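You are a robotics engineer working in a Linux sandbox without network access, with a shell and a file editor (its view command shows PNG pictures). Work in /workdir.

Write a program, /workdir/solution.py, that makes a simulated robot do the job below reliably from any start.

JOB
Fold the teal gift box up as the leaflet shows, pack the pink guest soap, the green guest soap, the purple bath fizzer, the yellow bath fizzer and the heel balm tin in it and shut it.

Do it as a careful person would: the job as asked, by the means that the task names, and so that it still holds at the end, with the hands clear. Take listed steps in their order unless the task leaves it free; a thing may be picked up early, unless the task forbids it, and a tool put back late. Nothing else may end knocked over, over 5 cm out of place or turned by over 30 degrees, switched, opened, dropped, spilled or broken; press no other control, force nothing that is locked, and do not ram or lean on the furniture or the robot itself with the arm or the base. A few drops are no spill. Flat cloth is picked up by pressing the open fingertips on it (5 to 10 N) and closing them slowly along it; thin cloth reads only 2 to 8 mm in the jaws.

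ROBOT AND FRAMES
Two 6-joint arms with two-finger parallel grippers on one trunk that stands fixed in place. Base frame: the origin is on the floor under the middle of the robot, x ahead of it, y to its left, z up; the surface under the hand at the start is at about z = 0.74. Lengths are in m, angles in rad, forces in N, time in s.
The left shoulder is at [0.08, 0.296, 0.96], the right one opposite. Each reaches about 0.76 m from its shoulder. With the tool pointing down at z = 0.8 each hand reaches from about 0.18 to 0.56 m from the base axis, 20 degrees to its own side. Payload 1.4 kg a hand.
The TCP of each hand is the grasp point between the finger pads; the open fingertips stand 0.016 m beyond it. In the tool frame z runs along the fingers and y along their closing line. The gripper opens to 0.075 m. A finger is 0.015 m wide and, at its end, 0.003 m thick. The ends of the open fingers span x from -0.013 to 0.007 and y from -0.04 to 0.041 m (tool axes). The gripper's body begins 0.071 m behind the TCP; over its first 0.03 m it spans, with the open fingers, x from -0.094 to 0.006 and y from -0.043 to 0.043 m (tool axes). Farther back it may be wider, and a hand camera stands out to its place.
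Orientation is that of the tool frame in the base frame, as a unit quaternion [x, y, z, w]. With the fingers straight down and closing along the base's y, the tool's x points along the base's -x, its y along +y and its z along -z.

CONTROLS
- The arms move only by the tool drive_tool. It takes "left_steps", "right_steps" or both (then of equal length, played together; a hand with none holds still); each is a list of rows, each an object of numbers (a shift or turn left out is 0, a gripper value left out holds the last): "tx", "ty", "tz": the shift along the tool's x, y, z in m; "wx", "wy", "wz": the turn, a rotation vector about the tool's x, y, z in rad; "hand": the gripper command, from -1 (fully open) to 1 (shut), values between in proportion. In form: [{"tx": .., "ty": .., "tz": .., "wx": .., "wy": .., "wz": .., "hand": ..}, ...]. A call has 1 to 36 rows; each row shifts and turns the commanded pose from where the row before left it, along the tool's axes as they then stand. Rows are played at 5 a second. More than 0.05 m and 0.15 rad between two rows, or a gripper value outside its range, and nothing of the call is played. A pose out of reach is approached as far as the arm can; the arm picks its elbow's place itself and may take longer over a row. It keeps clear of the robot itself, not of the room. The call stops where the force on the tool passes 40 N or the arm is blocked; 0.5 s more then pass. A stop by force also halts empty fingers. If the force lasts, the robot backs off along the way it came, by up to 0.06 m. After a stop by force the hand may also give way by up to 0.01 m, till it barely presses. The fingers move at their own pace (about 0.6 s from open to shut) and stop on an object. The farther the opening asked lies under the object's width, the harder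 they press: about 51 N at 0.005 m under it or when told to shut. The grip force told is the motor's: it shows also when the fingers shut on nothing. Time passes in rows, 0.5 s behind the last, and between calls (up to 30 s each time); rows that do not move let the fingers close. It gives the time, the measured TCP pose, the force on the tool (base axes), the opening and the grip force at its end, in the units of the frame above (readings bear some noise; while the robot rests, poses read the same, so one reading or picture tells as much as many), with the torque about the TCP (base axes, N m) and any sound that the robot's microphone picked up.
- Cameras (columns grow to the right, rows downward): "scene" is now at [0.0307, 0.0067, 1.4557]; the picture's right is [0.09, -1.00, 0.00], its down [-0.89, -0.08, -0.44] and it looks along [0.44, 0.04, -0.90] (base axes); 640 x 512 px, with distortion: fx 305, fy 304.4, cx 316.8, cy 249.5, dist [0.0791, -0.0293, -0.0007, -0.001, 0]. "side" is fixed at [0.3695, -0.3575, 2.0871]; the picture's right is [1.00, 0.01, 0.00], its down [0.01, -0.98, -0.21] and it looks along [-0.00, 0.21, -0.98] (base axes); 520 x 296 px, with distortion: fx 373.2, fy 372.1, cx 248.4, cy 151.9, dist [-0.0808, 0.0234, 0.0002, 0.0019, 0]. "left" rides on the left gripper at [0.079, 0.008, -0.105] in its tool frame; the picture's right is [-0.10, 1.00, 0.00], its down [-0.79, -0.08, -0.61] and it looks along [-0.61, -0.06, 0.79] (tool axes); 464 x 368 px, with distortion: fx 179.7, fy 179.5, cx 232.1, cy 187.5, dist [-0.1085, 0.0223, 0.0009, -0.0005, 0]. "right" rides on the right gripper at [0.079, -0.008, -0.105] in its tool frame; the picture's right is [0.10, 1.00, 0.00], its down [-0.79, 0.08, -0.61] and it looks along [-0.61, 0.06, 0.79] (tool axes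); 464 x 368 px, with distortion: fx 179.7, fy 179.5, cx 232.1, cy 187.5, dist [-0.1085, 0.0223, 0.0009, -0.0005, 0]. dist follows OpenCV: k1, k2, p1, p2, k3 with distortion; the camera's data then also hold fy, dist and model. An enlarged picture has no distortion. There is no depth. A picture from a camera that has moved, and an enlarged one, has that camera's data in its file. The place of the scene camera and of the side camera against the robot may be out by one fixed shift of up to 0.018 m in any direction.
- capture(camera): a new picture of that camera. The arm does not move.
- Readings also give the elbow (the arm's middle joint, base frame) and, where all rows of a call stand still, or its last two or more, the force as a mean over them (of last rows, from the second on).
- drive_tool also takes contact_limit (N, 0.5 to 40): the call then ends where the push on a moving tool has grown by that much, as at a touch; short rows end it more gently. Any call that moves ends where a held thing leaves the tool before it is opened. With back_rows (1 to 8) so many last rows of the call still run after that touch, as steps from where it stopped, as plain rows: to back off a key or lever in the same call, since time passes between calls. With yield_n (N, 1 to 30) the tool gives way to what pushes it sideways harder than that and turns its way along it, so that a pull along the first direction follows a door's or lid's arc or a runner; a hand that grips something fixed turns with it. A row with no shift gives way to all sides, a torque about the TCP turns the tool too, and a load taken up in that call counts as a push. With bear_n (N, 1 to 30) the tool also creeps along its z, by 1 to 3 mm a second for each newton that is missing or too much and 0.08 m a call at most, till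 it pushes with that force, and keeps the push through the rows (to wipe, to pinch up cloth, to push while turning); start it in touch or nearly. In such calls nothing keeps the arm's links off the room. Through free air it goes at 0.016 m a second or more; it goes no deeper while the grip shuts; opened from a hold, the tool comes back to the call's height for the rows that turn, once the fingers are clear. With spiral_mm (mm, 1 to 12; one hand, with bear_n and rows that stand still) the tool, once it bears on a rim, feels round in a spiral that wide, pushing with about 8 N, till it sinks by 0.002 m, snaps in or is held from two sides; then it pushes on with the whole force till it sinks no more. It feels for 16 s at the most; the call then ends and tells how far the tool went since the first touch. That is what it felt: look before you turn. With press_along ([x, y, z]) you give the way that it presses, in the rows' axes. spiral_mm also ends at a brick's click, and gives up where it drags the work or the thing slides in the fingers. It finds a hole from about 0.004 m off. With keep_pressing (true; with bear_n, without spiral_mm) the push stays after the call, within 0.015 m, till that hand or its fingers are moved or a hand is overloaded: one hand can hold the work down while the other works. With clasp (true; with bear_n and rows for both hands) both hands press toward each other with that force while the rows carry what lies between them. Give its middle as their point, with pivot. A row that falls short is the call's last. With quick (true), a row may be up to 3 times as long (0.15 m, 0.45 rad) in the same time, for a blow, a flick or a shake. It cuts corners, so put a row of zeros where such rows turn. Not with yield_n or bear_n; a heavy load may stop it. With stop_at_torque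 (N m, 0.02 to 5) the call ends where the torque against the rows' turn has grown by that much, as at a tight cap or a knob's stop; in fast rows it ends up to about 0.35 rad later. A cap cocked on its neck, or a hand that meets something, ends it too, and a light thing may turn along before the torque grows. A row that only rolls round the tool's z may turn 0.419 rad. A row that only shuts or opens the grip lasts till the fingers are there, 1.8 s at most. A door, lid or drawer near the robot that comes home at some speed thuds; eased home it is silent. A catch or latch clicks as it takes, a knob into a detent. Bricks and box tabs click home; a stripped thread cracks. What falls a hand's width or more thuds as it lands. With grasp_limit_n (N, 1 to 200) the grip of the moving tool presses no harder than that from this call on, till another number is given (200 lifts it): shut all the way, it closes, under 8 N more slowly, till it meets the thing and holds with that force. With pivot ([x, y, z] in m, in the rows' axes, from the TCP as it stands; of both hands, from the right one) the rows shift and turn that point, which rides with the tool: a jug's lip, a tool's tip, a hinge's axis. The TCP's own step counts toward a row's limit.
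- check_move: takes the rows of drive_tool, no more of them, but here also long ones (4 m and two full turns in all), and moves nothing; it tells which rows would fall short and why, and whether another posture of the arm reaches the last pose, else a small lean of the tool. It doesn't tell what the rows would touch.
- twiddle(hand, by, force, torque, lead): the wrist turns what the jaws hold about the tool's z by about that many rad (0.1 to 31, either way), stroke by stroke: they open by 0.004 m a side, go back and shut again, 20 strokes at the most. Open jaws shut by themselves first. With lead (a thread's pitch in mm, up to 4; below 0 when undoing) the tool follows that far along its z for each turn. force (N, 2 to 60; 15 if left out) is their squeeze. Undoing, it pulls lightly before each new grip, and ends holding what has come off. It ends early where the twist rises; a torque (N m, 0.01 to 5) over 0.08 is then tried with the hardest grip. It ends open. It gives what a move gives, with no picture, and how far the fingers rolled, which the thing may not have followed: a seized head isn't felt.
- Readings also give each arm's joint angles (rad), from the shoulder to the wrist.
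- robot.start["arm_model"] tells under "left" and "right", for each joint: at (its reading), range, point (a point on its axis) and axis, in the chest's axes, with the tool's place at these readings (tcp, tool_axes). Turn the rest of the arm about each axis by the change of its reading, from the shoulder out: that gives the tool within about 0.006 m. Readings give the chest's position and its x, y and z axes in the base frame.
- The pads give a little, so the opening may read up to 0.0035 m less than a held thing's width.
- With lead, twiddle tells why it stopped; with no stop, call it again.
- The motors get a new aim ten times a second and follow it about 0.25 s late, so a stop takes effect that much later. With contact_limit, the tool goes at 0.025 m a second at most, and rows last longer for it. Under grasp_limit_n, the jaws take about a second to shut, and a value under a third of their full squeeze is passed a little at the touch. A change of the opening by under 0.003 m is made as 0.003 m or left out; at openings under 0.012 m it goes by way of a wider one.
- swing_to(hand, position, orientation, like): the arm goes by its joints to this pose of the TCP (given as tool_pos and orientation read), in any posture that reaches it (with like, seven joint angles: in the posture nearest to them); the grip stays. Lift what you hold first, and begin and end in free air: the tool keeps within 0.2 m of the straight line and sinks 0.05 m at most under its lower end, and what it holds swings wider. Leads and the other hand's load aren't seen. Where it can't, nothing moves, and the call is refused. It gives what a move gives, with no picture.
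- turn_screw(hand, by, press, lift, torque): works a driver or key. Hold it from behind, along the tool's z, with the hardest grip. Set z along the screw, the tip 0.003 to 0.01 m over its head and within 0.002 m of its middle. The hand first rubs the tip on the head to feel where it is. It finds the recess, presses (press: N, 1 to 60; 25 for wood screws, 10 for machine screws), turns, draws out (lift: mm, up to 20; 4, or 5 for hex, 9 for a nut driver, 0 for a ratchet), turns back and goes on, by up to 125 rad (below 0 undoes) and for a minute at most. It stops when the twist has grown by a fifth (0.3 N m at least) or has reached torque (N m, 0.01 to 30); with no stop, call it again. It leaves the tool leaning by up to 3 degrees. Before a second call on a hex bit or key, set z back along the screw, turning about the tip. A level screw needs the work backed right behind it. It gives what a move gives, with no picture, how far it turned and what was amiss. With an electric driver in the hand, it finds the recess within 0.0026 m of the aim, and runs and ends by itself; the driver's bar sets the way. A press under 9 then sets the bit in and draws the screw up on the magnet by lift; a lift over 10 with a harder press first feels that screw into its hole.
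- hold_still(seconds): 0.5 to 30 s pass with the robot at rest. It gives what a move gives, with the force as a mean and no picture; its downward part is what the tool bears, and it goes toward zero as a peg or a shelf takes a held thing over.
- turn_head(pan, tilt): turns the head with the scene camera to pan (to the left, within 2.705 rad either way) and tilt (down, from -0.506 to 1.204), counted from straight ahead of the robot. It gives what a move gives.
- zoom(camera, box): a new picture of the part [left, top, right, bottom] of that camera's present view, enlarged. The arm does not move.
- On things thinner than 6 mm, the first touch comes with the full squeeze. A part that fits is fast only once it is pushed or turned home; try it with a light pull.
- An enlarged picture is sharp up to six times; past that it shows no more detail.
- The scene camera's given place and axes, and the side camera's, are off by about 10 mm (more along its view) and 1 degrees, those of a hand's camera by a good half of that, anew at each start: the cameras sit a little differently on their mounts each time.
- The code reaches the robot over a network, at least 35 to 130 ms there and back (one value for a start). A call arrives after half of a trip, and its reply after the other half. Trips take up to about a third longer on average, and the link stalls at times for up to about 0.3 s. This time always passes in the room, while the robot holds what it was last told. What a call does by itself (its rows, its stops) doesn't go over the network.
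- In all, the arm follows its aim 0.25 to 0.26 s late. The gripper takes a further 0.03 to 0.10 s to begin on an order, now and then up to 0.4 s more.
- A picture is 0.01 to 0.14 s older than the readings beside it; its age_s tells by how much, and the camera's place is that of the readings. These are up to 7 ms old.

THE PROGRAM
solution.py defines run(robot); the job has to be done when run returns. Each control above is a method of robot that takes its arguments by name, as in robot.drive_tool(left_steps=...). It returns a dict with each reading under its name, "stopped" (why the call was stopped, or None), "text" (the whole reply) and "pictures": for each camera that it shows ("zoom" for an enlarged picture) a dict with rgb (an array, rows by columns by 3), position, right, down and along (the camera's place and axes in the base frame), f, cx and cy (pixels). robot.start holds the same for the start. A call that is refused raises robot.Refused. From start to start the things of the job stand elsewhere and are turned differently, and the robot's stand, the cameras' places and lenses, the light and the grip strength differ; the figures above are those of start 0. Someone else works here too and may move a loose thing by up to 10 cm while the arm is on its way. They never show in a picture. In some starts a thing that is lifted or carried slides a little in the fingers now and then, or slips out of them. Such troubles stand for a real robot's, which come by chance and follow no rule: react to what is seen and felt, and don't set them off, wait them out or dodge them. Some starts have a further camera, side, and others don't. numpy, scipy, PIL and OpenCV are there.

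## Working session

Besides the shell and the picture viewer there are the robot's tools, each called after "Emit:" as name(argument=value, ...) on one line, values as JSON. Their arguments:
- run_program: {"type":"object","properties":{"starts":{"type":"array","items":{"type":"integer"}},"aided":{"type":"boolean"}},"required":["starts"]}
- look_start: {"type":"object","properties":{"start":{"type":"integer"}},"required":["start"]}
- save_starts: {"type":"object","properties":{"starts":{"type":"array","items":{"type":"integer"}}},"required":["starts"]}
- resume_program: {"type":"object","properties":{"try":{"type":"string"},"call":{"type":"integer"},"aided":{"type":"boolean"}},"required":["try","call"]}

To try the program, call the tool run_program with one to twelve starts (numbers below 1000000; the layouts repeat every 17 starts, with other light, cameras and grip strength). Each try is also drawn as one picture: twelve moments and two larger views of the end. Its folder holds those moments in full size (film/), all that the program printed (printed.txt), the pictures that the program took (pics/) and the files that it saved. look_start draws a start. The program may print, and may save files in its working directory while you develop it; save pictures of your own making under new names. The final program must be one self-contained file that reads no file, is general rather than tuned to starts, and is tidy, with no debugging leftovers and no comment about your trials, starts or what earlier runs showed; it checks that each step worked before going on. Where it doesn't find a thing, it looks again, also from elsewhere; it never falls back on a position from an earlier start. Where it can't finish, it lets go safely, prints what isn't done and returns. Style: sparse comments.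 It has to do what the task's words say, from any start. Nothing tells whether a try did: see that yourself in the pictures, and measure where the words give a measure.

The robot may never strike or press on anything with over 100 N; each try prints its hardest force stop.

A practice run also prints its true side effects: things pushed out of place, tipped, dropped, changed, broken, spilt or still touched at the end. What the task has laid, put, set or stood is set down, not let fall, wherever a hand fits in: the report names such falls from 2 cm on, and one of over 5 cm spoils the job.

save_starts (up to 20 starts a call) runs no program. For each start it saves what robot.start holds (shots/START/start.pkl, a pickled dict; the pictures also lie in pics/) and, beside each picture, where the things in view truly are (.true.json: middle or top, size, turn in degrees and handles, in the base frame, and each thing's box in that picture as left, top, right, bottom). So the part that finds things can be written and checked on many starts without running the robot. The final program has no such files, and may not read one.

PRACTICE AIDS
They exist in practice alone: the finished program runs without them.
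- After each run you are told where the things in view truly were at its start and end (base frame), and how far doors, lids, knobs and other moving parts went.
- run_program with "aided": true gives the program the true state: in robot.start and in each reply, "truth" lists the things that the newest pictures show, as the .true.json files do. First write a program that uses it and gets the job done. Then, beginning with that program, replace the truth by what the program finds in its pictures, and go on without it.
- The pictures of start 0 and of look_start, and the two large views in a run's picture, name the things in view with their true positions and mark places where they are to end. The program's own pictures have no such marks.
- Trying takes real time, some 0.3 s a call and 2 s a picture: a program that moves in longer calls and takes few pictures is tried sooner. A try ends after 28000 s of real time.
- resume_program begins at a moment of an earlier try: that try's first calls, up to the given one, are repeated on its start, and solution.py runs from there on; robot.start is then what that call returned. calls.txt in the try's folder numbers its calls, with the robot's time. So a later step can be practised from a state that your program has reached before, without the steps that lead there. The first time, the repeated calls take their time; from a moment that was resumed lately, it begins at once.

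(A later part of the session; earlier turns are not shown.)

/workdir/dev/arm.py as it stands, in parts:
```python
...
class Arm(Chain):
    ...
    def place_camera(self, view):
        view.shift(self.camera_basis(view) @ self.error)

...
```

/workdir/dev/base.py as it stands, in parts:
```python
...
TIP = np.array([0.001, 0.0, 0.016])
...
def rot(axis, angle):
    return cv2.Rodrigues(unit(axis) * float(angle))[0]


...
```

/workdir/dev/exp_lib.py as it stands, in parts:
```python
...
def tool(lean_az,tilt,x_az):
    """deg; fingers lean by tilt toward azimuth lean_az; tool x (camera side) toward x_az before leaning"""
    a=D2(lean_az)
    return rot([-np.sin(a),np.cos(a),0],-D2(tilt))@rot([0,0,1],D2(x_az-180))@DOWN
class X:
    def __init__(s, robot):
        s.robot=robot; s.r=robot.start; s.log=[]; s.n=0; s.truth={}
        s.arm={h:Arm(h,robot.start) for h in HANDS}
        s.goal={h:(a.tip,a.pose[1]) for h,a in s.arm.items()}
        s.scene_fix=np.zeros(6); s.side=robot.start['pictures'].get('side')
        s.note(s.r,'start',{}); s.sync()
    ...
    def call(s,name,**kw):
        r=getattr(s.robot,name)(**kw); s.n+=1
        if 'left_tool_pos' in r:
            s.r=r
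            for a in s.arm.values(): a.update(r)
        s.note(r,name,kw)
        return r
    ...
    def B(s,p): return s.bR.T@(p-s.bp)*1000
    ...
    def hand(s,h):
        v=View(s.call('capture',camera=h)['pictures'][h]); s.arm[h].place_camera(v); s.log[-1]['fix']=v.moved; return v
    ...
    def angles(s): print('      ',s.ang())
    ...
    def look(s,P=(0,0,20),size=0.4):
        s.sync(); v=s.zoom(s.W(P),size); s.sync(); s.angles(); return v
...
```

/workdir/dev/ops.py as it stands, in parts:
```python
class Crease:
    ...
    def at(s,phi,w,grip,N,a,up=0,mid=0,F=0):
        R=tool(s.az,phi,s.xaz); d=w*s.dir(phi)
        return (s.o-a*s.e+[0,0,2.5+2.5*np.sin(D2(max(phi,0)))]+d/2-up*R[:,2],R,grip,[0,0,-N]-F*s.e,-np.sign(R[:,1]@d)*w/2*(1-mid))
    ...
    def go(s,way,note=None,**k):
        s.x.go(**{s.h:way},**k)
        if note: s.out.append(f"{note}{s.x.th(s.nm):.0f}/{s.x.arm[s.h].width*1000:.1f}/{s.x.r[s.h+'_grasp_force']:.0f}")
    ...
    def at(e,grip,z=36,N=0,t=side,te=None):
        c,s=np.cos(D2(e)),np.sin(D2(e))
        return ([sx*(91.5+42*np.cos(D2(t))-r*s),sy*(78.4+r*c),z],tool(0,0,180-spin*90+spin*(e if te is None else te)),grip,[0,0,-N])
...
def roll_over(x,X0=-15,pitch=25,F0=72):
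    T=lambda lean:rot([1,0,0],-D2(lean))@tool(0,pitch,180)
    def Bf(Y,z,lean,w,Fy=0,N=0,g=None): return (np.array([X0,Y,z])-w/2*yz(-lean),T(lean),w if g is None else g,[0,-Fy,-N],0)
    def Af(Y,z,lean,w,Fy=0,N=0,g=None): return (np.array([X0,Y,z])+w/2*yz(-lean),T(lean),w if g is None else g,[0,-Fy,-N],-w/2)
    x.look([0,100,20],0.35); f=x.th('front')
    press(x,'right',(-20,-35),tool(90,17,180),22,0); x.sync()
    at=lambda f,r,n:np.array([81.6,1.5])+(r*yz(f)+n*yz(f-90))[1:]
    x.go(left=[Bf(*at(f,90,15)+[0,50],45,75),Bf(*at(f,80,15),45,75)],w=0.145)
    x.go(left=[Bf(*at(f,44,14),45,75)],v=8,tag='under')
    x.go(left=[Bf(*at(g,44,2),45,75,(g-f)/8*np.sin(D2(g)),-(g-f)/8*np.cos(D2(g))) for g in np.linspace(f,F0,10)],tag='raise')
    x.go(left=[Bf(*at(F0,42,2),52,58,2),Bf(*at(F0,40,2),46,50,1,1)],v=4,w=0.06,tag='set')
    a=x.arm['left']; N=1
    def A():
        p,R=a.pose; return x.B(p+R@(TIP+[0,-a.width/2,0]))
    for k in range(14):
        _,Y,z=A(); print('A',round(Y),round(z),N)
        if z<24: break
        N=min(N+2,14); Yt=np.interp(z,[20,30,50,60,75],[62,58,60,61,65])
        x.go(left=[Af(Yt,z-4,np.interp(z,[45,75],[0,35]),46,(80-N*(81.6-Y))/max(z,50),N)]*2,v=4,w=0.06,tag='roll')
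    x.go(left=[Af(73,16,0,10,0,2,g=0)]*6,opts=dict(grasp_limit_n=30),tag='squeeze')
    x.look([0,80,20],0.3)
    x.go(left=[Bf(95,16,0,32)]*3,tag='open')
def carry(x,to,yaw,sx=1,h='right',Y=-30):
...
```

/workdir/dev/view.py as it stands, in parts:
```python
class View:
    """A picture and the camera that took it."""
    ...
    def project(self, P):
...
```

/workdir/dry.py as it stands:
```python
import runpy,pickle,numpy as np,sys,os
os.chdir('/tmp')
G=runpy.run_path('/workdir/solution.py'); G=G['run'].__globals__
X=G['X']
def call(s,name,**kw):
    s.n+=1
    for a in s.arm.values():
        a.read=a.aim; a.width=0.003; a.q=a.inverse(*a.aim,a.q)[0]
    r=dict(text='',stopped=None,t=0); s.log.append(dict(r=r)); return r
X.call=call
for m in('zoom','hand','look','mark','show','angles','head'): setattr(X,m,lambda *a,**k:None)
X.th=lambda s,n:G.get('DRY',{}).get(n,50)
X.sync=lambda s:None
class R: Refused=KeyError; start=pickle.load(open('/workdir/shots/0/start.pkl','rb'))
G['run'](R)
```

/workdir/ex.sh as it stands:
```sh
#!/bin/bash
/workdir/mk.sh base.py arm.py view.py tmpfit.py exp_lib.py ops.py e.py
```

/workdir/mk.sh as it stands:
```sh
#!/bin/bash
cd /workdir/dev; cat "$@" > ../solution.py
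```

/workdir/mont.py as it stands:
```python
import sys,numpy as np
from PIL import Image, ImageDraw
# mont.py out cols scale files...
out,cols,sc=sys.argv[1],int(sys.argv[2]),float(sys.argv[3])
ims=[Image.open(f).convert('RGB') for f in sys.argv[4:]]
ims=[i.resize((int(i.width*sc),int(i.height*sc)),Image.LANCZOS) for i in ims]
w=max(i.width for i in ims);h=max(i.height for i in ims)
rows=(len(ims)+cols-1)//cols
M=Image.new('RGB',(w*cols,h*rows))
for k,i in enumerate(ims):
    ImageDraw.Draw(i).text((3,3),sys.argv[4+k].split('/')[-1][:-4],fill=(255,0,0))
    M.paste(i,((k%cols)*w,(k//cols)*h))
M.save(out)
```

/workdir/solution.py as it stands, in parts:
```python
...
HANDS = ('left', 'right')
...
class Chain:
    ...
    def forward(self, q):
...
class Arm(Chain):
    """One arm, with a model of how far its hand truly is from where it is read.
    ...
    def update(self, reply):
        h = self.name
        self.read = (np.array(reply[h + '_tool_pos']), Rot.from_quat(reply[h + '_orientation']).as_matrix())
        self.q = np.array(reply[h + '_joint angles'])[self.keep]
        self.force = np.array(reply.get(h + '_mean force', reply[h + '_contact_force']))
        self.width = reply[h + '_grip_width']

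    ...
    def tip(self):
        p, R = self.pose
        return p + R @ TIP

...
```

Emit:
resume_program(try="035_start0", call=184, aided=true)

```text
start 0: the program ran to its end; ended at 526 s after 25 calls; force stops 0; side effects: gift box is still touched; gift box front is still touched; gift box inner is still touched; picture: runs/042_start0/film.png
truly, at the start (base frame, m): teal gift box middle [0.372, -0.137, 0.741], turned 171.0 degrees; pink guest soap middle [0.31, 0.22, 0.753], turned -87.0 degrees; teal gift box inside top [0.372, -0.139, 0.743], turned 171.0 degrees; green guest soap middle [0.392, 0.138, 0.753], turned -87.0 degrees; purple bath fizzer middle [0.31, 0.138, 0.753], turned -90.0 degrees; yellow bath fizzer middle [0.392, 0.22, 0.753], turned -90.0 degrees; heel balm tin middle [0.472, 0.18, 0.753], turned -90.0 degrees; teal gift box front wall middle [0.389, -0.031, 0.741], turned to -0.0 degrees (shut 90.0, open 0.0); teal gift box right side middle [0.256, -0.118, 0.741], turned to 0.0 degrees (shut 90.0, open 0.0); teal gift box right front ear middle [0.273, -0.012, 0.741], turned to -0.0 degrees (shut 90.0, open 0.0); teal gift box wall top middle [0.393, -0.003, 0.741], turned to -0.0 degrees (shut 90.0, open 0.0); teal gift box inner wall middle [0.398, 0.026, 0.741], turned to -0.0 degrees (shut 90.0, open 0.0); teal gift box back wall middle [0.355, -0.243, 0.741], turned to -0.0 degrees (shut 90.0, open 0.0); teal gift box right back ear middle [0.239, -0.224, 0.741], turned to 0.0 degrees (shut 90.0, open 0.0); teal gift box left side middle [0.488, -0.156, 0.741], turned to 0.0 degrees (shut 90.0, open 0.0); teal gift box left front ear middle [0.504, -0.049, 0.741], turned to -0.0 degrees (shut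 90.0, open 0.0)
truly, at the end (base frame, m): teal gift box middle [0.405, -0.197, 0.741], turned 178.0 degrees; pink guest soap middle [0.31, 0.22, 0.753], turned -87.0 degrees; teal gift box inside top [0.405, -0.198, 0.743], turned 178.0 degrees; green guest soap middle [0.392, 0.138, 0.753], turned -87.0 degrees; purple bath fizzer middle [0.31, 0.138, 0.753], turned -90.0 degrees; yellow bath fizzer middle [0.392, 0.22, 0.753], turned -90.0 degrees; heel balm tin middle [0.472, 0.18, 0.753], turned -90.0 degrees; teal gift box inner wall middle [0.407, -0.137, 0.785], turned to 115.9 degrees (shut 90.0, open 0.0); teal gift box wall top middle [0.408, -0.116, 0.796], turned to 8.1 degrees (shut 90.0, open 0.0); teal gift box front wall middle [0.408, -0.115, 0.767], turned to 89.9 degrees (shut 90.0, open 0.0); teal gift box right front ear middle [0.342, -0.116, 0.77], turned to 89.6 degrees (shut 90.0, open 0.0); teal gift box right back ear middle [0.335, -0.278, 0.77], turned to 79.3 degrees (shut 90.0, open 0.0); teal gift box back wall middle [0.401, -0.304, 0.742], turned to 0.1 degrees (shut 90.0, open 0.0); teal gift box left back ear middle [0.469, -0.284, 0.77], turned to 76.2 degrees (shut 90.0, open 0.0); teal gift box right side middle [0.31, -0.193, 0.767], turned to 83.0 degrees (shut 90.0, open 0.0); teal gift box left side middle [0.499, -0.2, 0.767], turned to 83.0 degrees (shut 90.0, open 0.0)
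truly, parts that move: teal gift box front wall turns from 90 (shut) to 0 (open) degrees: -0 at the start, -0 to 91.2 on the way, 89.9 at the end; teal gift box right side turns from 90 (shut) to 0 (open) degrees: 0 at the start, 0 to 86.2 on the way, 83 at the end; teal gift box right front ear turns from 90 (shut) to 0 (open) degrees: -0 at the start, -0 to 110.5 on the way, 89.6 at the end; teal gift box wall top turns from 90 (shut) to 0 (open) degrees: -0 at the start, -1.8 to 8.1 on the way, 8.1 at the end; teal gift box inner wall turns from 90 (shut) to 0 (open) degrees: -0 at the start, -0 to 115.9 on the way, 115.9 at the end; teal gift box back wall turns from 90 (shut) to 0 (open) degrees: -0 at the start, -0 to 0.1 on the way, 0.1 at the end; teal gift box right back ear turns from 90 (shut) to 0 (open) degrees: 0 at the start, 0 to 79.4 on the way, 79.3 at the end; teal gift box left side turns from 90 (shut) to 0 (open) degrees: 0 at the start, 0 to 83 on the way, 83 at the end
       [405 -200 -2 t0] 
#189 under l -16,97,50 e=-1,0,1 F=-2,2,2 w=75.0/0 [405 -197 -2 t0]  
#190 raise l -18,68,69 e=-3,-2,-0 F=1,2,-1 w=75.0/0 [405 -197 -2 t0] front=74 earFF=85 earFN=85 
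#191 set l -16,79,57 e=-1,1,0 F=-1,3,0 w=50.1/0 [405 -197 -2 t0] inner=87 
A 62 75 1
#192 roll l -16,81,57 e=-1,-2,-0 F=0,1,2 w=47.4/0 [405 -197 -2 t0] front=73 inner=91 
A 62 71 3
#193 roll l -16,84,58 e=-1,-0,2 F=-0,0,5 w=47.4/1 [405 -197 -2 t0]  
A 63 70 5
#194 roll l -16,85,57 e=-1,1,2 F=-0,-1,7 w=47.6/1 [405 -197 -2 t0]  
A 64 69 7
#195 roll l -16,86,56 e=-1,2,2 F=-1,1,9 w=47.6/2 [405 -197 -2 t0] inner=92 
A 65 67 9
#196 roll l -16,85,55 e=-1,2,2 F=0,-0,10 w=47.6/3 [405 -197 -2 t0] front=74 earFF=88 earFN=88 
A 64 66 11
#197 roll l -16,84,54 e=-1,0,2 F=0,-2,12 w=45.5/3 [405 -197 -2 t0] earFF=90 earFN=90 
A 63 64 13
#198 roll l -16,82,53 e=-1,-2,2 F=1,-2,12 w=45.5/4 [405 -197 -2 t0] front=78 earFF=94 earFN=94 
A 61 62 14
#199 roll l -16,80,53 e=-1,-3,3 F=-1,-2,13 w=45.5/4 [405 -197 -2 t0] inner=94 earFF=96 earFN=96 sideN=78 
A 59 61 14
#200 roll l -16,79,52 e=-1,-4,2 F=-1,-2,13 w=45.5/4 [405 -197 -2 t0] front=81 earFF=98 earFN=98 
A 58 59 14
#201 roll l -16,79,52 e=-1,-4,3 F=0,-4,14 w=45.5/3 [405 -197 -2 t0]  
A 57 59 14
#202 roll l -16,79,51 e=-1,-4,3 F=-1,-3,13 w=45.5/4 [405 -197 -2 t0] inner=96 earFF=100 earFN=100 sideN=79 top=3 
A 57 58 14
#203 roll l -16,79,51 e=-1,-4,3 F=-1,-3,12 w=45.5/4 [405 -197 -2 t0]  
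A 57 58 14
#204 roll l -16,79,51 e=-1,-4,3 F=-1,-3,13 w=45.5/4 [405 -197 -2 t0]  
A 57 57 14
#205 roll l -16,79,51 e=-1,-4,3 F=-0,-4,13 w=45.5/4 [405 -197 -2 t0]  
#206 squeeze l -16,68,53 e=-1,-10,37 F=-6,7,12 w=32.9/28 [405 -197 -2 t0] front=91 inner=106 earFF=110 earFN=110 sideN=86 top=-2 
       [405 -197 -2 t0] 
#208 open l -11,69,43 e=4,-10,27 F=-1,1,7 w=34.5/11 [405 -197 -2 t0] inner=115 earFF=90 earFN=90 sideN=83 top=8 
MARK roll call 209 t 526.1
```

```bash
cd /workdir; python - <<'E'
s=open('dev/ops.py').read()
i=s.index("    x.go(left=[Bf(*at(F0,42,2)"); j=s.index("    x.look([0,80,20],0.3)")
s=s[:i]+'''    x.go(left=[Bf(*at(F0,42,2),48,57,5),Bf(*at(F0,38,2),38,48,5,0)],v=4,w=0.06,tag='set')
    a=x.arm['left']; N=1
    def A():
        p,R=a.pose; return x.B(p+R@(TIP+[0,-a.width/2,0]))
    for k in range(12):
        _,Y,z=A(); print('A',round(Y),round(z),N)
        if z<22: break
        N=min(N+3,22); Yt=np.interp(z-5,[17,22,30,43,60],[67,58,53,47,44])
        x.go(left=[Af(Yt,z-5,np.interp(z,[45,70],[0,30]),86-Yt,(230-N*(81.6-Y))/max(z,45),N)]*2,v=4,w=0.06,tag='roll')
    x.go(left=[Af(73,A()[2]-3,0,10,0,5,g=0)]*8,opts=dict(grasp_limit_n=40),tag='squeeze')
'''+s[j:]
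s=s.replace('F0=72','F0=88').replace("x.go(left=[Bf(95,16,0,32)]*3,tag='open')","x.go(left=[Bf(95,A()[2],0,32)]*3,tag='open')")
open('dev/ops.py','w').write(s)
E
./ex.sh; python dry.py | grep '!!'
```

```text
(no output)
```

Emit:
resume_program(try="035_start0", call=184, aided=true)

```text
start 0: the program ran to its end; ended at 526 s after 23 calls; force stops 0; side effects: gift box is still touched; gift box inner is still touched; picture: runs/043_start0/film.png
truly, at the start (base frame, m): teal gift box middle [0.372, -0.137, 0.741], turned 171.0 degrees; pink guest soap middle [0.31, 0.22, 0.753], turned -87.0 degrees; teal gift box inside top [0.372, -0.139, 0.743], turned 171.0 degrees; green guest soap middle [0.392, 0.138, 0.753], turned -87.0 degrees; purple bath fizzer middle [0.31, 0.138, 0.753], turned -90.0 degrees; yellow bath fizzer middle [0.392, 0.22, 0.753], turned -90.0 degrees; heel balm tin middle [0.472, 0.18, 0.753], turned -90.0 degrees; teal gift box front wall middle [0.389, -0.031, 0.741], turned to -0.0 degrees (shut 90.0, open 0.0); teal gift box right side middle [0.256, -0.118, 0.741], turned to 0.0 degrees (shut 90.0, open 0.0); teal gift box right front ear middle [0.273, -0.012, 0.741], turned to -0.0 degrees (shut 90.0, open 0.0); teal gift box wall top middle [0.393, -0.003, 0.741], turned to -0.0 degrees (shut 90.0, open 0.0); teal gift box inner wall middle [0.398, 0.026, 0.741], turned to -0.0 degrees (shut 90.0, open 0.0); teal gift box back wall middle [0.355, -0.243, 0.741], turned to -0.0 degrees (shut 90.0, open 0.0); teal gift box right back ear middle [0.239, -0.224, 0.741], turned to 0.0 degrees (shut 90.0, open 0.0); teal gift box left side middle [0.488, -0.156, 0.741], turned to 0.0 degrees (shut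 90.0, open 0.0); teal gift box left front ear middle [0.504, -0.049, 0.741], turned to -0.0 degrees (shut 90.0, open 0.0)
truly, at the end (base frame, m): teal gift box middle [0.405, -0.197, 0.741], turned 178.0 degrees; pink guest soap middle [0.31, 0.22, 0.753], turned -87.0 degrees; teal gift box inside top [0.405, -0.198, 0.743], turned 178.0 degrees; green guest soap middle [0.392, 0.138, 0.753], turned -87.0 degrees; purple bath fizzer middle [0.31, 0.138, 0.753], turned -90.0 degrees; yellow bath fizzer middle [0.392, 0.22, 0.753], turned -90.0 degrees; heel balm tin middle [0.472, 0.18, 0.753], turned -90.0 degrees; teal gift box wall top middle [0.408, -0.112, 0.796], turned to 4.8 degrees (shut 90.0, open 0.0); teal gift box inner wall middle [0.407, -0.136, 0.79], turned to 109.9 degrees (shut 90.0, open 0.0); teal gift box front wall middle [0.408, -0.114, 0.767], turned to 87.1 degrees (shut 90.0, open 0.0); teal gift box right front ear middle [0.342, -0.115, 0.77], turned to 89.1 degrees (shut 90.0, open 0.0); teal gift box right back ear middle [0.335, -0.277, 0.77], turned to 79.3 degrees (shut 90.0, open 0.0); teal gift box back wall middle [0.401, -0.304, 0.741], turned to 0.0 degrees (shut 90.0, open 0.0); teal gift box left back ear middle [0.469, -0.284, 0.77], turned to 76.2 degrees (shut 90.0, open 0.0); teal gift box right side middle [0.31, -0.193, 0.767], turned to 83.0 degrees (shut 90.0, open 0.0); teal gift box left front ear middle [0.473, -0.12, 0.77], turned to 89.1 degrees (shut 90.0, open 0.0)
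truly, parts that move: teal gift box front wall turns from 90 (shut) to 0 (open) degrees: -0 at the start, -0 to 93.9 on the way, 87.1 at the end; teal gift box right side turns from 90 (shut) to 0 (open) degrees: 0 at the start, 0 to 84.2 on the way, 83 at the end; teal gift box right front ear turns from 90 (shut) to 0 (open) degrees: -0 at the start, -0 to 105.1 on the way, 89.1 at the end; teal gift box wall top turns from 90 (shut) to 0 (open) degrees: -0 at the start, -0 to 4.8 on the way, 4.8 at the end; teal gift box inner wall turns from 90 (shut) to 0 (open) degrees: -0 at the start, -0 to 124.6 on the way, 109.9 at the end; teal gift box back wall turns from 90 (shut) to 0 (open) degrees: -0 at the start, -0 to -0 on the way, 0 at the end; teal gift box right back ear turns from 90 (shut) to 0 (open) degrees: 0 at the start, 0 to 79.4 on the way, 79.3 at the end; teal gift box left side turns from 90 (shut) to 0 (open) degrees: 0 at the start, 0 to 77.1 on the way, 77.1 at the end
       [405 -200 -2 t0] 
#189 under l -16,97,50 e=-1,1,1 F=-0,0,-1 w=75.0/0 [405 -197 -2 t0]  
#190 raise l -18,57,71 e=-3,-1,-1 F=-1,6,-0 w=75.0/0 [405 -197 -2 t0] front=91 inner=73 earFF=93 earFN=96 
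#191 set l -18,63,61 e=-3,-3,6 F=-3,5,4 w=48.3/2 [405 -197 -2 t0] front=94 earFF=106 earFN=105 
A 44 76 1
#192 roll l -19,65,58 e=-4,3,-2 F=0,2,4 w=42.1/2 [405 -197 -2 t0] inner=77 earFF=103 
A 47 69 4
#193 roll l -18,67,56 e=-3,4,3 F=-1,2,9 w=42.1/2 [405 -197 -2 t0]  
A 48 66 7
#194 roll l -18,69,55 e=-3,6,2 F=-1,-0,9 w=42.1/3 [405 -197 -2 t0] inner=80 
A 50 63 10
#195 roll l -18,71,53 e=-3,7,2 F=-1,-0,14 w=42.1/4 [405 -197 -2 t0] inner=82 top=3 
A 51 60 13
#196 roll l -19,73,50 e=-4,9,2 F=-1,-1,18 w=42.1/3 [405 -197 -2 t0] inner=84 sideN=78 
A 53 57 16
#197 roll l -20,75,50 e=-5,10,3 F=-0,-3,22 w=42.1/4 [405 -197 -2 t0] earFF=104 
A 54 54 19
#198 roll l -21,76,45 e=-6,11,-1 F=-0,-5,23 w=40.0/5 [405 -197 -2 t0] inner=87 
A 57 48 22
#199 roll l -21,76,47 e=-6,10,5 F=0,-4,24 w=39.8/3 [405 -197 -2 t0] inner=89 sideN=80 
A 56 48 22
#200 roll l -21,77,46 e=-6,10,4 F=-1,-4,24 w=39.8/3 [405 -197 -2 t0] inner=91 
A 57 46 22
#201 roll l -21,77,46 e=-6,10,5 F=-2,-2,24 w=39.8/2 [405 -197 -2 t0] front=92 inner=92 
A 57 46 22
#202 roll l -21,76,45 e=-6,9,5 F=-2,-3,24 w=37.3/3 [405 -197 -2 t0] inner=94 sideN=82 
A 57 45 22
#203 roll l -21,76,45 e=-6,9,5 F=-2,-2,23 w=37.3/2 [405 -197 -2 t0] inner=97 earFF=102 earFN=103 
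#204 squeeze l -17,78,54 e=-2,0,12 F=-1,2,10 w=14.3/33 [405 -197 -2 t0] front=90 inner=125 earFF=90 earFN=90 sideN=84 
       [405 -197 -2 t0] 
#206 open l -15,78,56 e=-0,-1,2 F=-0,-0,1 w=32.2/0 [405 -197 -2 t0] front=87 inner=110 
MARK roll call 207 t 525.8
```

```bash
cd /workdir; ls runs/043_start0/pics runs/043_start0/film; python mont.py /tmp/a.png 2 1 runs/042_start0/pics/2[5-9]*zoom.png runs/043_start0/pics/2[5-9]*zoom.png
```

```text
runs/043_start0/film:
00_490s.png
01_490s.png
02_490s.png
03_516s.png
04_516s.png
05_516s.png
06_516s.png
07_516s.png
08_516s.png
09_526s.png
10_526s.png
11_526s.png

runs/043_start0/pics:
237_zoom.json
237_zoom.png
258_zoom.json
258_zoom.png
```

View /tmp/a.png

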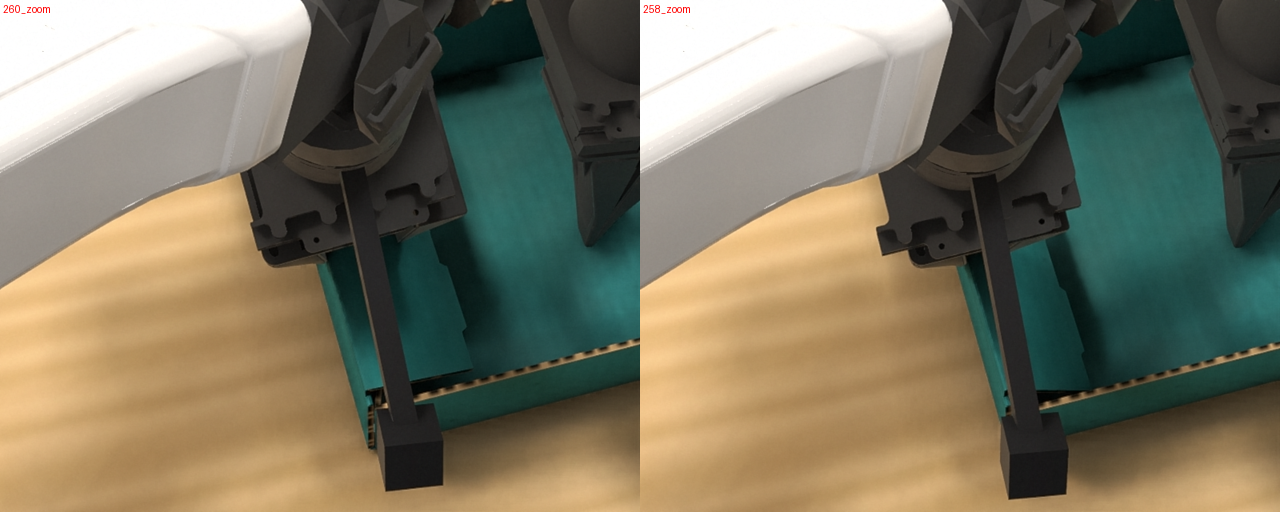

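```bash
cd /workdir; cat > /tmp/c.py <<'E'
import runpy,pickle,numpy as np,glob
G=runpy.run_path('/workdir/solution.py'); globals().update(G)
st=pickle.load(open('/workdir/shots/0/start.pkl','rb'))
M=pickle.load(open('runs/035_start0/mark_front.pkl','rb'))
for h in HANDS:
 print(M['arm'][h]['error'])
 seen=set()
 for f in sorted(glob.glob('runs/0[1-4]*_start0/log.pkl')):
  L=pickle.load(open(f,'rb'))
  a=Arm(h,st); prev=None
  for e in L:
    r=e['r']
    if e['name']!='drive_tool' or h+'_steps' not in e['kw']: continue
    a.update(r); p,R=e['pose'][h]; tip=p+R@TIP; F=np.array(r[h+'_contact_force'])
    if prev is not None and F[2]>11 and tip[2]<0.76 and (a.width<0.002 or h=='left'):
        pp,Q,P,A=a.forward(a.q); J=np.cross(A,tip-P).T
        key=tuple(np.round(tip,2))
        if key not in seen: print(f[5:8],e['n'],h[0],'tipz',round(tip[2]*1000-740,1),'F',F,'model',-J@(np.array([.0008,.0008,.001,.003,.003,.003])*(J.T@F))*1000,'zdir',R[:,2],'w',a.width)
        seen.add(key)
    prev=tip
E
python /tmp/c.py
```

```text
[-0.28 -0.02 -0.22 -0.85 -0.7  -1.32 -0.49  0.27  0.39  0.62 -0.27  0.57  1.02  1.67  1.17  0.29  0.87 -0.43  0.39  0.89 -1.01 -0.4  -0.39]
010 40 l tipz 3.7 F [-2.2  2.4 20.7] model [-2.92  2.7  -6.32] zdir [ 0.08 -0.49 -0.87] w 0.0
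021 103 l tipz 4.2 F [-1.6  2.6 16.9] model [-1.36  1.9  -2.52] zdir [ 0.15 -0.39 -0.91] w 0.0
030 101 l tipz 3.6 F [ 2.5  1.5 11.6] model [-2.3   1.01 -3.26] zdir [-0.03 -0.7  -0.72] w 0.0
[-0.24  0.17  0.    2.01 -0.57  0.26  0.98 -0.14  0.03 -0.07 -0.49  0.18  1.04  1.6   1.68 -0.08  0.72  0.11  0.15  2.35 -1.32 -0.61 -0.34]
013 45 r tipz 2.5 F [-7.9  1.3 13.7] model [ 0.21 -0.24 -0.52] zdir [ 0.3  -0.06 -0.95] w 0.0
031 120 r tipz 2.3 F [-0.3  0.7 13.5] model [-1.33 -0.64 -1.67] zdir [ 0.03  0.33 -0.94] w 0.0
034 175 r tipz 2.4 F [ 0.6  0.4 14.8] model [-1.59 -0.54 -1.8 ] zdir [ 0.02  0.41 -0.91] w 0.0
035 187 r tipz 1.3 F [-1.2 -2.2 20.8] model [-1.51 -0.32 -2.22] zdir [ 0.01  0.4  -0.92] w 0.0
036 187 r tipz 1.4 F [ 2.2 -1.2 19.7] model [-2.83 -0.35 -2.25] zdir [ 0.01  0.22 -0.98] w 0.0
043 187 r tipz 0.9 F [ 1.8 -1.4 23.5] model [-3.05 -0.37 -2.6 ] zdir [ 0.01  0.24 -0.97] w 0.0
```

```bash
cd /workdir; cat runs/043_start0/calls.txt | tail -22 | cut -c1-100; cat > dev/e.py <<'E'
RESUME='043_start0/mark_roll.pkl'
DRY=dict(front=44)
def main(x):
    x.call('zoom',camera='left',box=[110,90,354,284])
    x.call('capture',camera='right')
E
./ex.sh
```

```text
186 493.1 s drive_tool
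187 495.7 s drive_tool
188 499.1 s drive_tool
189 500.6 s drive_tool
190 503.2 s drive_tool
191 505.1 s drive_tool
192 507.0 s drive_tool
193 508.1 s drive_tool
194 509.3 s drive_tool
195 510.5 s drive_tool
196 511.6 s drive_tool
197 512.8 s drive_tool
198 514.0 s drive_tool
199 515.4 s drive_tool
200 516.3 s drive_tool
201 517.3 s drive_tool
202 518.2 s drive_tool
203 519.2 s drive_tool
204 523.1 s drive_tool
205 523.2 s zoom
206 524.7 s drive_tool
207 525.8 s hold_still
```

Emit:
resume_program(try="043_start0", call=201, aided=true)

```text
start 0: the program ran to its end; ended at 517 s after 2 calls; force stops 0; side effects: gift box is still touched; gift box inner is still touched; picture: runs/044_start0/film.png
truly, at the start (base frame, m): teal gift box middle [0.372, -0.137, 0.741], turned 171.0 degrees; pink guest soap middle [0.31, 0.22, 0.753], turned -87.0 degrees; teal gift box inside top [0.372, -0.139, 0.743], turned 171.0 degrees; green guest soap middle [0.392, 0.138, 0.753], turned -87.0 degrees; purple bath fizzer middle [0.31, 0.138, 0.753], turned -90.0 degrees; yellow bath fizzer middle [0.392, 0.22, 0.753], turned -90.0 degrees; heel balm tin middle [0.472, 0.18, 0.753], turned -90.0 degrees; teal gift box front wall middle [0.389, -0.031, 0.741], turned to -0.0 degrees (shut 90.0, open 0.0); teal gift box right side middle [0.256, -0.118, 0.741], turned to 0.0 degrees (shut 90.0, open 0.0); teal gift box right front ear middle [0.273, -0.012, 0.741], turned to -0.0 degrees (shut 90.0, open 0.0); teal gift box wall top middle [0.393, -0.003, 0.741], turned to -0.0 degrees (shut 90.0, open 0.0); teal gift box inner wall middle [0.398, 0.026, 0.741], turned to -0.0 degrees (shut 90.0, open 0.0); teal gift box back wall middle [0.355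, -0.243, 0.741], turned to -0.0 degrees (shut 90.0, open 0.0); teal gift box right back ear middle [0.239, -0.224, 0.741], turned to 0.0 degrees (shut 90.0, open 0.0); teal gift box left side middle [0.488, -0.156, 0.741], turned to 0.0 degrees (shut 90.0, open 0.0); teal gift box left front ear middle [0.504, -0.049, 0.741], turned to -0.0 degrees (shut 90.0, open 0.0)
truly, at the end (base frame, m): teal gift box middle [0.405, -0.197, 0.741], turned 178.0 degrees; pink guest soap middle [0.31, 0.22, 0.753], turned -87.0 degrees; teal gift box inside top [0.405, -0.198, 0.743], turned 178.0 degrees; green guest soap middle [0.392, 0.138, 0.753], turned -87.0 degrees; purple bath fizzer middle [0.31, 0.138, 0.753], turned -90.0 degrees; yellow bath fizzer middle [0.392, 0.22, 0.753], turned -90.0 degrees; heel balm tin middle [0.472, 0.18, 0.753], turned -90.0 degrees; teal gift box inner wall middle [0.407, -0.143, 0.795], turned to 92.7 degrees (shut 90.0, open 0.0); teal gift box wall top middle [0.408, -0.117, 0.796], turned to 4.8 degrees (shut 90.0, open 0.0); teal gift box front wall middle [0.408, -0.116, 0.767], turned to 92.3 degrees (shut 90.0, open 0.0); teal gift box back wall middle [0.401, -0.304, 0.741], turned to 0.0 degrees (shut 90.0, open 0.0); teal gift box right front ear middle [0.34, -0.123, 0.771], turned to 104.2 degrees (shut 90.0, open 0.0); teal gift box right back ear middle [0.334, -0.278, 0.771], turned to 79.3 degrees (shut 90.0, open 0.0); teal gift box left back ear middle [0.47, -0.284, 0.771], turned to 76.2 degrees (shut 90.0, open 0.0); teal gift box right side middle [0.31, -0.193, 0.767], turned to 81.1 degrees (shut 90.0, open 0.0); teal gift box left front ear middle [0.475, -0.128, 0.771], turned to 103.4 degrees (shut 90.0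, open 0.0)
truly, parts that move: teal gift box front wall turns from 90 (shut) to 0 (open) degrees: -0 at the start, -0 to 93.9 on the way, 92.3 at the end; teal gift box right side turns from 90 (shut) to 0 (open) degrees: 0 at the start, 0 to 81.1 on the way, 81.1 at the end; teal gift box right front ear turns from 90 (shut) to 0 (open) degrees: -0 at the start, -0 to 105.1 on the way, 104.2 at the end; teal gift box wall top turns from 90 (shut) to 0 (open) degrees: -0 at the start, -0 to 4.8 on the way, 4.8 at the end; teal gift box inner wall turns from 90 (shut) to 0 (open) degrees: -0 at the start, -0 to 92.7 on the way, 92.7 at the end; teal gift box back wall turns from 90 (shut) to 0 (open) degrees: -0 at the start, -0 to -0 on the way, 0 at the end; teal gift box right back ear turns from 90 (shut) to 0 (open) degrees: 0 at the start, 0 to 79.4 on the way, 79.3 at the end; teal gift box left side turns from 90 (shut) to 0 (open) degrees: 0 at the start, 0 to 77.1 on the way, 77.1 at the end
```

```bash
cd /workdir; python mont.py /tmp/a.png 2 1.3 runs/044_start0/pics/*.png
```

```text
(no output)
```

View /tmp/a.png

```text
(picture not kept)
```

```bash
cd /workdir
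cat > dev/box.py <<'E'


def both(half):
    return half + [(-x, y) for x, y in half[::-1]]


def blank():
    """The panels as they lie flat, in mm: name -> (parent, point of the crease, way across it, outline)."""
    panels = {
        'base': (None, None, None, both([(91.5, -81.6), (91.5, 81.6)])),
        'front': ('base', (0, 81.6), (0, 1), both([(93, 81.6), (93, 132.4)])),
        'top': ('front', (0, 132.4), (0, 1), both([(89, 132.4), (89, 139.4)])),
        'inner': ('top', (0, 139.4), (0, 1),
                  both([(89, 139.4), (86, 190.1), (68, 190.1), (66, 193.1), (33, 193.1), (31, 190.1)])),
        'back': ('base', (0, -81.6), (0, -1), both([(93, -81.6), (93, -132.5)])),
        'lid': ('back', (0, -132.5), (0, -1), both([(87.3, -132.5), (87.3, -285.5)])),
        'flap': ('lid', (0, -285.5), (0, -1), both([(83, -285.5), (70.7, -331)]))}
    for s, end in ((1, 'far'), (-1, 'near')):
        def flip(points, t=1):
            return [(s * x, t * y) for x, y in points]
        panels[end + ' side'] = 'base', (s * 91.5, 0), (s, 0), flip([(91.5, 80), (142.9, 80), (142.9, -80), (91.5, -80)])
        panels[end + ' wing'] = 'lid', (s * 87.3, -225), (s, 0), flip(
            [(87.3, -139.5), (104, -147.5), (117, -163), (130.2, -188), (130.2, -265), (87.3, -281)])
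        for t, place in ((1, ' front ear'), (-1, ' back ear')):
            panels[end + place] = end + ' side', (s * 117, t * 78.4), (0, t), flip(
                [(93.8, 78.4), (93.8, 138.9), (130.8, 138.9), (141, 119), (141, 78.4)], t)
    return panels


PANELS = blank()


def fold(angles):
    """Where each panel is in the box's frame at these crease angles (degrees): name -> (turn, shift)."""
    frames = {'base': (np.eye(3), np.array([0, 0, 1.5]))}
    for name, (parent, point, way, _) in PANELS.items():
        if parent:
            R, t = frames[parent]
            Q, o = rot([way[1], -way[0], 0], np.radians(angles.get(name, 0))), np.array([*point, 0])
            frames[name] = R @ Q, t + R @ (o - Q @ o)
    return frames
E
cat > ov.py <<'E'
# ov.py RUN call... : overlay the true box on logged pictures
import pickle,sys,glob
exec(''.join(open('/workdir/dev/'+f).read() for f in('base.py','arm.py','view.py','box.py')))
np.set_printoptions(suppress=True,linewidth=200,precision=2)
TN={'front wall':'front','right side':'near side','left side':'far side','right front ear':'near front ear','left front ear':'far front ear','right back ear':'near back ear','left back ear':'far back ear','wall top':'top','inner wall':'inner','back wall':'back','lid':'lid','lid flap':'flap','right lid wing':'near wing','left lid wing':'far wing'}
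def draw(v,bp,bR,ang,sc=1.4,pts=()):
    im=cv2.resize(v.rgb.astype(np.uint8),None,fx=sc,fy=sc)
    for n,(R,t) in fold(ang).items():
        P=np.array([[*p,0] for p in PANELS[n][3]]); P=np.concatenate([np.linspace(a,b,12) for a,b in zip(P,np.roll(P,-1,0))])
        uv,ok=v.project(bp+(P@R.T+t)@bR.T/1000)
        for i in range(len(P)-1):
            if ok[i] and ok[i+1]: cv2.line(im,tuple(((uv[i]+.5)*sc-.5).round().astype(int)),tuple(((uv[i+1]+.5)*sc-.5).round().astype(int)),(255,0,0),1)
    for p in pts: cv2.circle(im,tuple((v.project(p)[0][0]*sc).astype(int)),3,(255,255,0))
    return im
E
cat > /tmp/c.py <<'E'
exec(open('/workdir/ov.py').read())
M=pickle.load(open('runs/043_start0/mark_roll.pkl','rb')); L0=pickle.load(open('runs/043_start0/log.pkl','rb')); L=pickle.load(open('runs/044_start0/log.pkl','rb'))
r=[e for e in L0 if e['n']==201][0]['r']
T=dict(M['truth']); T.update({t['name'].replace('teal gift box','').strip():t for t in r['truth']})
ang={TN[k]:t['now'] for k,t in T.items() if k in TN}; ang['far side']=ang['near side']
arms={}
for h in HANDS:
    a=Arm.__new__(Arm); a.__dict__.update(M['arm'][h]); a.update(r); arms[h]=a
p,R=arms['left'].pose; pts=[p+R@(TIP+[0.005,s*arms['left'].width/2,0]) for s in(1,-1)]
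print(r['text'][:900]); print(M['bR'].T@R)
out=[]
for e,h in zip(L,HANDS):
    v=View(list(e['r']['pictures'].values())[0]); arms[h].place_camera(v)
    out.append(draw(v,M['bp'],M['bR'],ang,pts=pts))
cv2.imwrite('/tmp/a.png',np.hstack([o[:510] for o in out])[...,::-1])
E
python /tmp/c.py
```

```text
t: 517.3
left_tool_pos: [0.3841, -0.1222, 0.8004]
left_orientation: [-0.004, 0.98, -0.004, 0.2]
left_contact_force: [-2.0, -2.2, 23.5]
left_torque: [-0.77, -0.02, 0.04]
left_grip_width: 0.0398
left_grasp_force: 2.3
left_joint angles: [0.953, 1.059, 0.0, 0.939, 0.895, 1.892, 0.92]
left_elbow: [0.2049, 0.0959, 1.0889]
right_tool_pos: [0.3854, -0.2479, 0.7539]
right_orientation: [0.004, 0.992, 0.118, 0.037]
right_contact_force: [0.9, -2.3, 23.7]
right_torque: [-0.01, 0.11, -0.01]
right_grip_width: 0.0
right_grasp_force: 39.2
right_joint angles: [0.035, 0.63, 0.0, 1.983, 0.443, 1.339, 0.054]
right_elbow: [0.2351, -0.294, 1.1732]
left joints allow a turn about the tool's z of: [2.967, -1.047]
chest position: [-0.0004, 0.0002, 0.9599]
chest axes: [[1.0, 0.0, 0.0006], [0.0, 1.0, -0.0002], [-0.0006, 0.0002, 1.0]]
head pan, tilt: [-0.298, 1.049]
[[-0.92 -0.01  0.39]
 [-0.01  1.   -0.  ]
 [-0.39 -0.01 -0.92]]
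```

View /tmp/a.png

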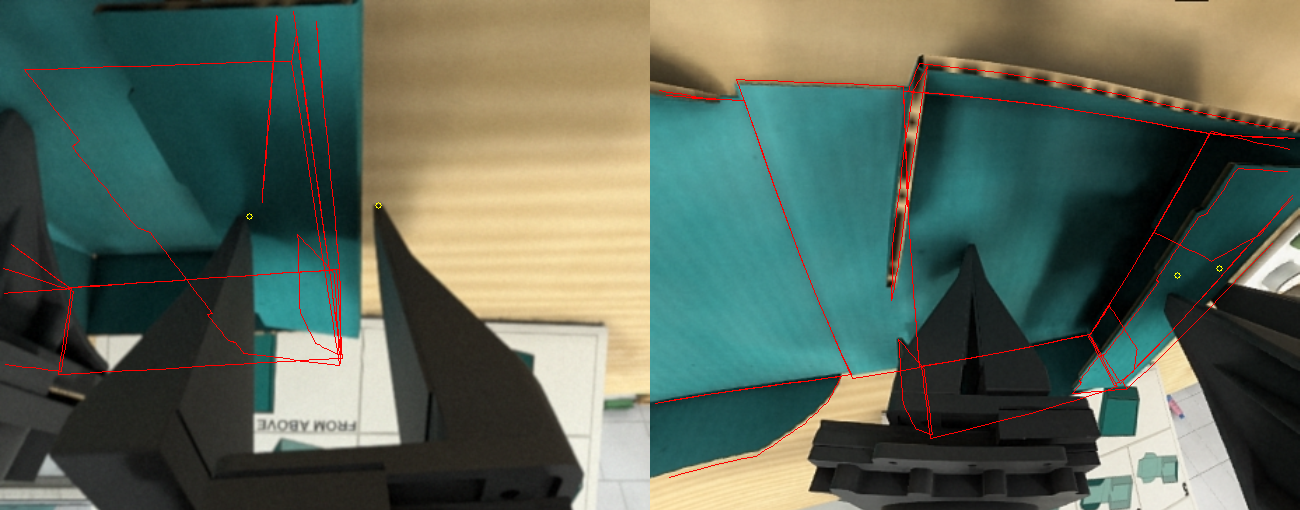

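```bash
cd /workdir; cat > dev/e.py <<'E'
RESUME='006_start0/mark_cal.pkl'
DRY=dict(front=44)
def main(x):
    x.strict=False
    for h,poses in (('right',[([0,-100],tool(0,0,180),0,0),([40,-220],tool(0,30,270),50,1),([20,0],tool(90,30,180),50,1)]),
                    ('left',[([0,60],tool(0,25,180),0,0),([0,60],rot([1,0,0],0.15)@tool(0,25,180),40,1),([0,100],tool(-90,40,180),0,0)])):
        for P,R,w,o in poses:
            off=-o*np.sign(R[2,1])*w/2; P=np.array([*P,4.5])-off*R[:,1]
            x.go(**{h:[(P+[0,0,80],R,w),(P+[0,0,10],R,w)]},w=0.145); x.hand(h)
            for F in ((0,0,-5),(0,0,-10),(0,0,-16),(0,0,-24),(5,0,-24),(-5,0,-24),(0,5,-24),(0,-5,-24),(0,0,-10)):
                x.go(**{h:[(P,R,w,F,off)]*2},v=5); x.hand(h)
            x.go(**{h:[(P,R,w,[0,0,0],off),(P+[0,0,80],R,w)]})
        if h=='right': x.go(right=[([-30,-250,150],tool(0,0,180))])
    print(x.ang())
E
./ex.sh; python dry.py | grep '!!'
```

```text
(no output)
```

Emit:
resume_program(try="006_start0", call=34, aided=true)

```text
start 0: the program ran to its end; ended at 164 s after 127 calls; force stops 0; side effects: none; picture: runs/045_start0/film.png
truly, at the start (base frame, m): teal gift box middle [0.372, -0.137, 0.741], turned 171.0 degrees; pink guest soap middle [0.31, 0.22, 0.753], turned -87.0 degrees; teal gift box inside top [0.372, -0.139, 0.743], turned 171.0 degrees; green guest soap middle [0.392, 0.138, 0.753], turned -87.0 degrees; purple bath fizzer middle [0.31, 0.138, 0.753], turned -90.0 degrees; yellow bath fizzer middle [0.392, 0.22, 0.753], turned -90.0 degrees; heel balm tin middle [0.472, 0.18, 0.753], turned -90.0 degrees; teal gift box front wall middle [0.389, -0.031, 0.741], turned to -0.0 degrees (shut 90.0, open 0.0); teal gift box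 right side middle [0.256, -0.118, 0.741], turned to 0.0 degrees (shut 90.0, open 0.0); teal gift box right front ear middle [0.273, -0.012, 0.741], turned to -0.0 degrees (shut 90.0, open 0.0); teal gift box wall top middle [0.393, -0.003, 0.741], turned to -0.0 degrees (shut 90.0, open 0.0); teal gift box inner wall middle [0.398, 0.026, 0.741], turned to -0.0 degrees (shut 90.0, open 0.0); teal gift box back wall middle [0.355, -0.243, 0.741], turned to -0.0 degrees (shut 90.0, open 0.0); teal gift box right back ear middle [0.239, -0.224, 0.741], turned to 0.0 degrees (shut 90.0, open 0.0); teal gift box left side middle [0.488, -0.156, 0.741], turned to 0.0 degrees (shut 90.0, open 0.0); teal gift box left front ear middle [0.504, -0.049, 0.741], turned to -0.0 degrees (shut 90.0, open 0.0)
truly, at the end (base frame, m): teal gift box middle [0.373, -0.137, 0.742], turned 171.0 degrees; pink guest soap middle [0.31, 0.22, 0.753], turned -87.0 degrees; teal gift box inside top [0.373, -0.139, 0.743], turned 171.0 degrees; green guest soap middle [0.392, 0.138, 0.753], turned -87.0 degrees; purple bath fizzer middle [0.31, 0.138, 0.753], turned -90.0 degrees; yellow bath fizzer middle [0.392, 0.22, 0.753], turned -90.0 degrees; heel balm tin middle [0.472, 0.18, 0.753], turned -90.0 degrees; teal gift box front wall middle [0.39, -0.031, 0.741], turned to 0.0 degrees (shut 90.0, open 0.0); teal gift box wall top middle [0.394, -0.003, 0.742], turned to 0.1 degrees (shut 90.0, open 0.0); teal gift box inner wall middle [0.399, 0.025, 0.742], turned to -0.0 degrees (shut 90.0, open 0.0); teal gift box right front ear middle [0.274, -0.013, 0.742], turned to 0.0 degrees (shut 90.0, open 0.0); teal gift box left front ear middle [0.505, -0.05, 0.742], turned to 0.0 degrees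 (shut 90.0, open 0.0); teal gift box lid middle [0.34, -0.344, 0.741], turned to 0.0 degrees (shut 90.0, open 0.0); teal gift box lid flap middle [0.325, -0.44, 0.742], turned to 0.0 degrees (shut 90.0, open 0.0); teal gift box right side middle [0.257, -0.119, 0.742], turned to 0.0 degrees (shut 90.0, open 0.0); teal gift box left side middle [0.489, -0.156, 0.742], turned to 0.0 degrees (shut 90.0, open 0.0)
truly, parts that move: teal gift box front wall turns from 90 (shut) to 0 (open) degrees: -0 at the start, -0 to -0 on the way, 0 at the end; teal gift box right side turns from 90 (shut) to 0 (open) degrees: 0 at the start, 0 to 0 on the way, 0 at the end; teal gift box right front ear turns from 90 (shut) to 0 (open) degrees: -0 at the start, -0 to -0 on the way, 0 at the end; teal gift box wall top turns from 90 (shut) to 0 (open) degrees: -0 at the start, -0 to 0.1 on the way, 0.1 at the end; teal gift box inner wall turns from 90 (shut) to 0 (open) degrees: -0 at the start, -0 to -0 on the way, -0 at the end; teal gift box back wall turns from 90 (shut) to 0 (open) degrees: -0 at the start, -0 to -0 on the way, 0 at the end; teal gift box right back ear turns from 90 (shut) to 0 (open) degrees: 0 at the start, 0 to 0 on the way, 0 at the end; teal gift box left side turns from 90 (shut) to 0 (open) degrees: 0 at the start, 0 to 0 on the way, 0 at the end
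[373 -137 -9 t0]
```

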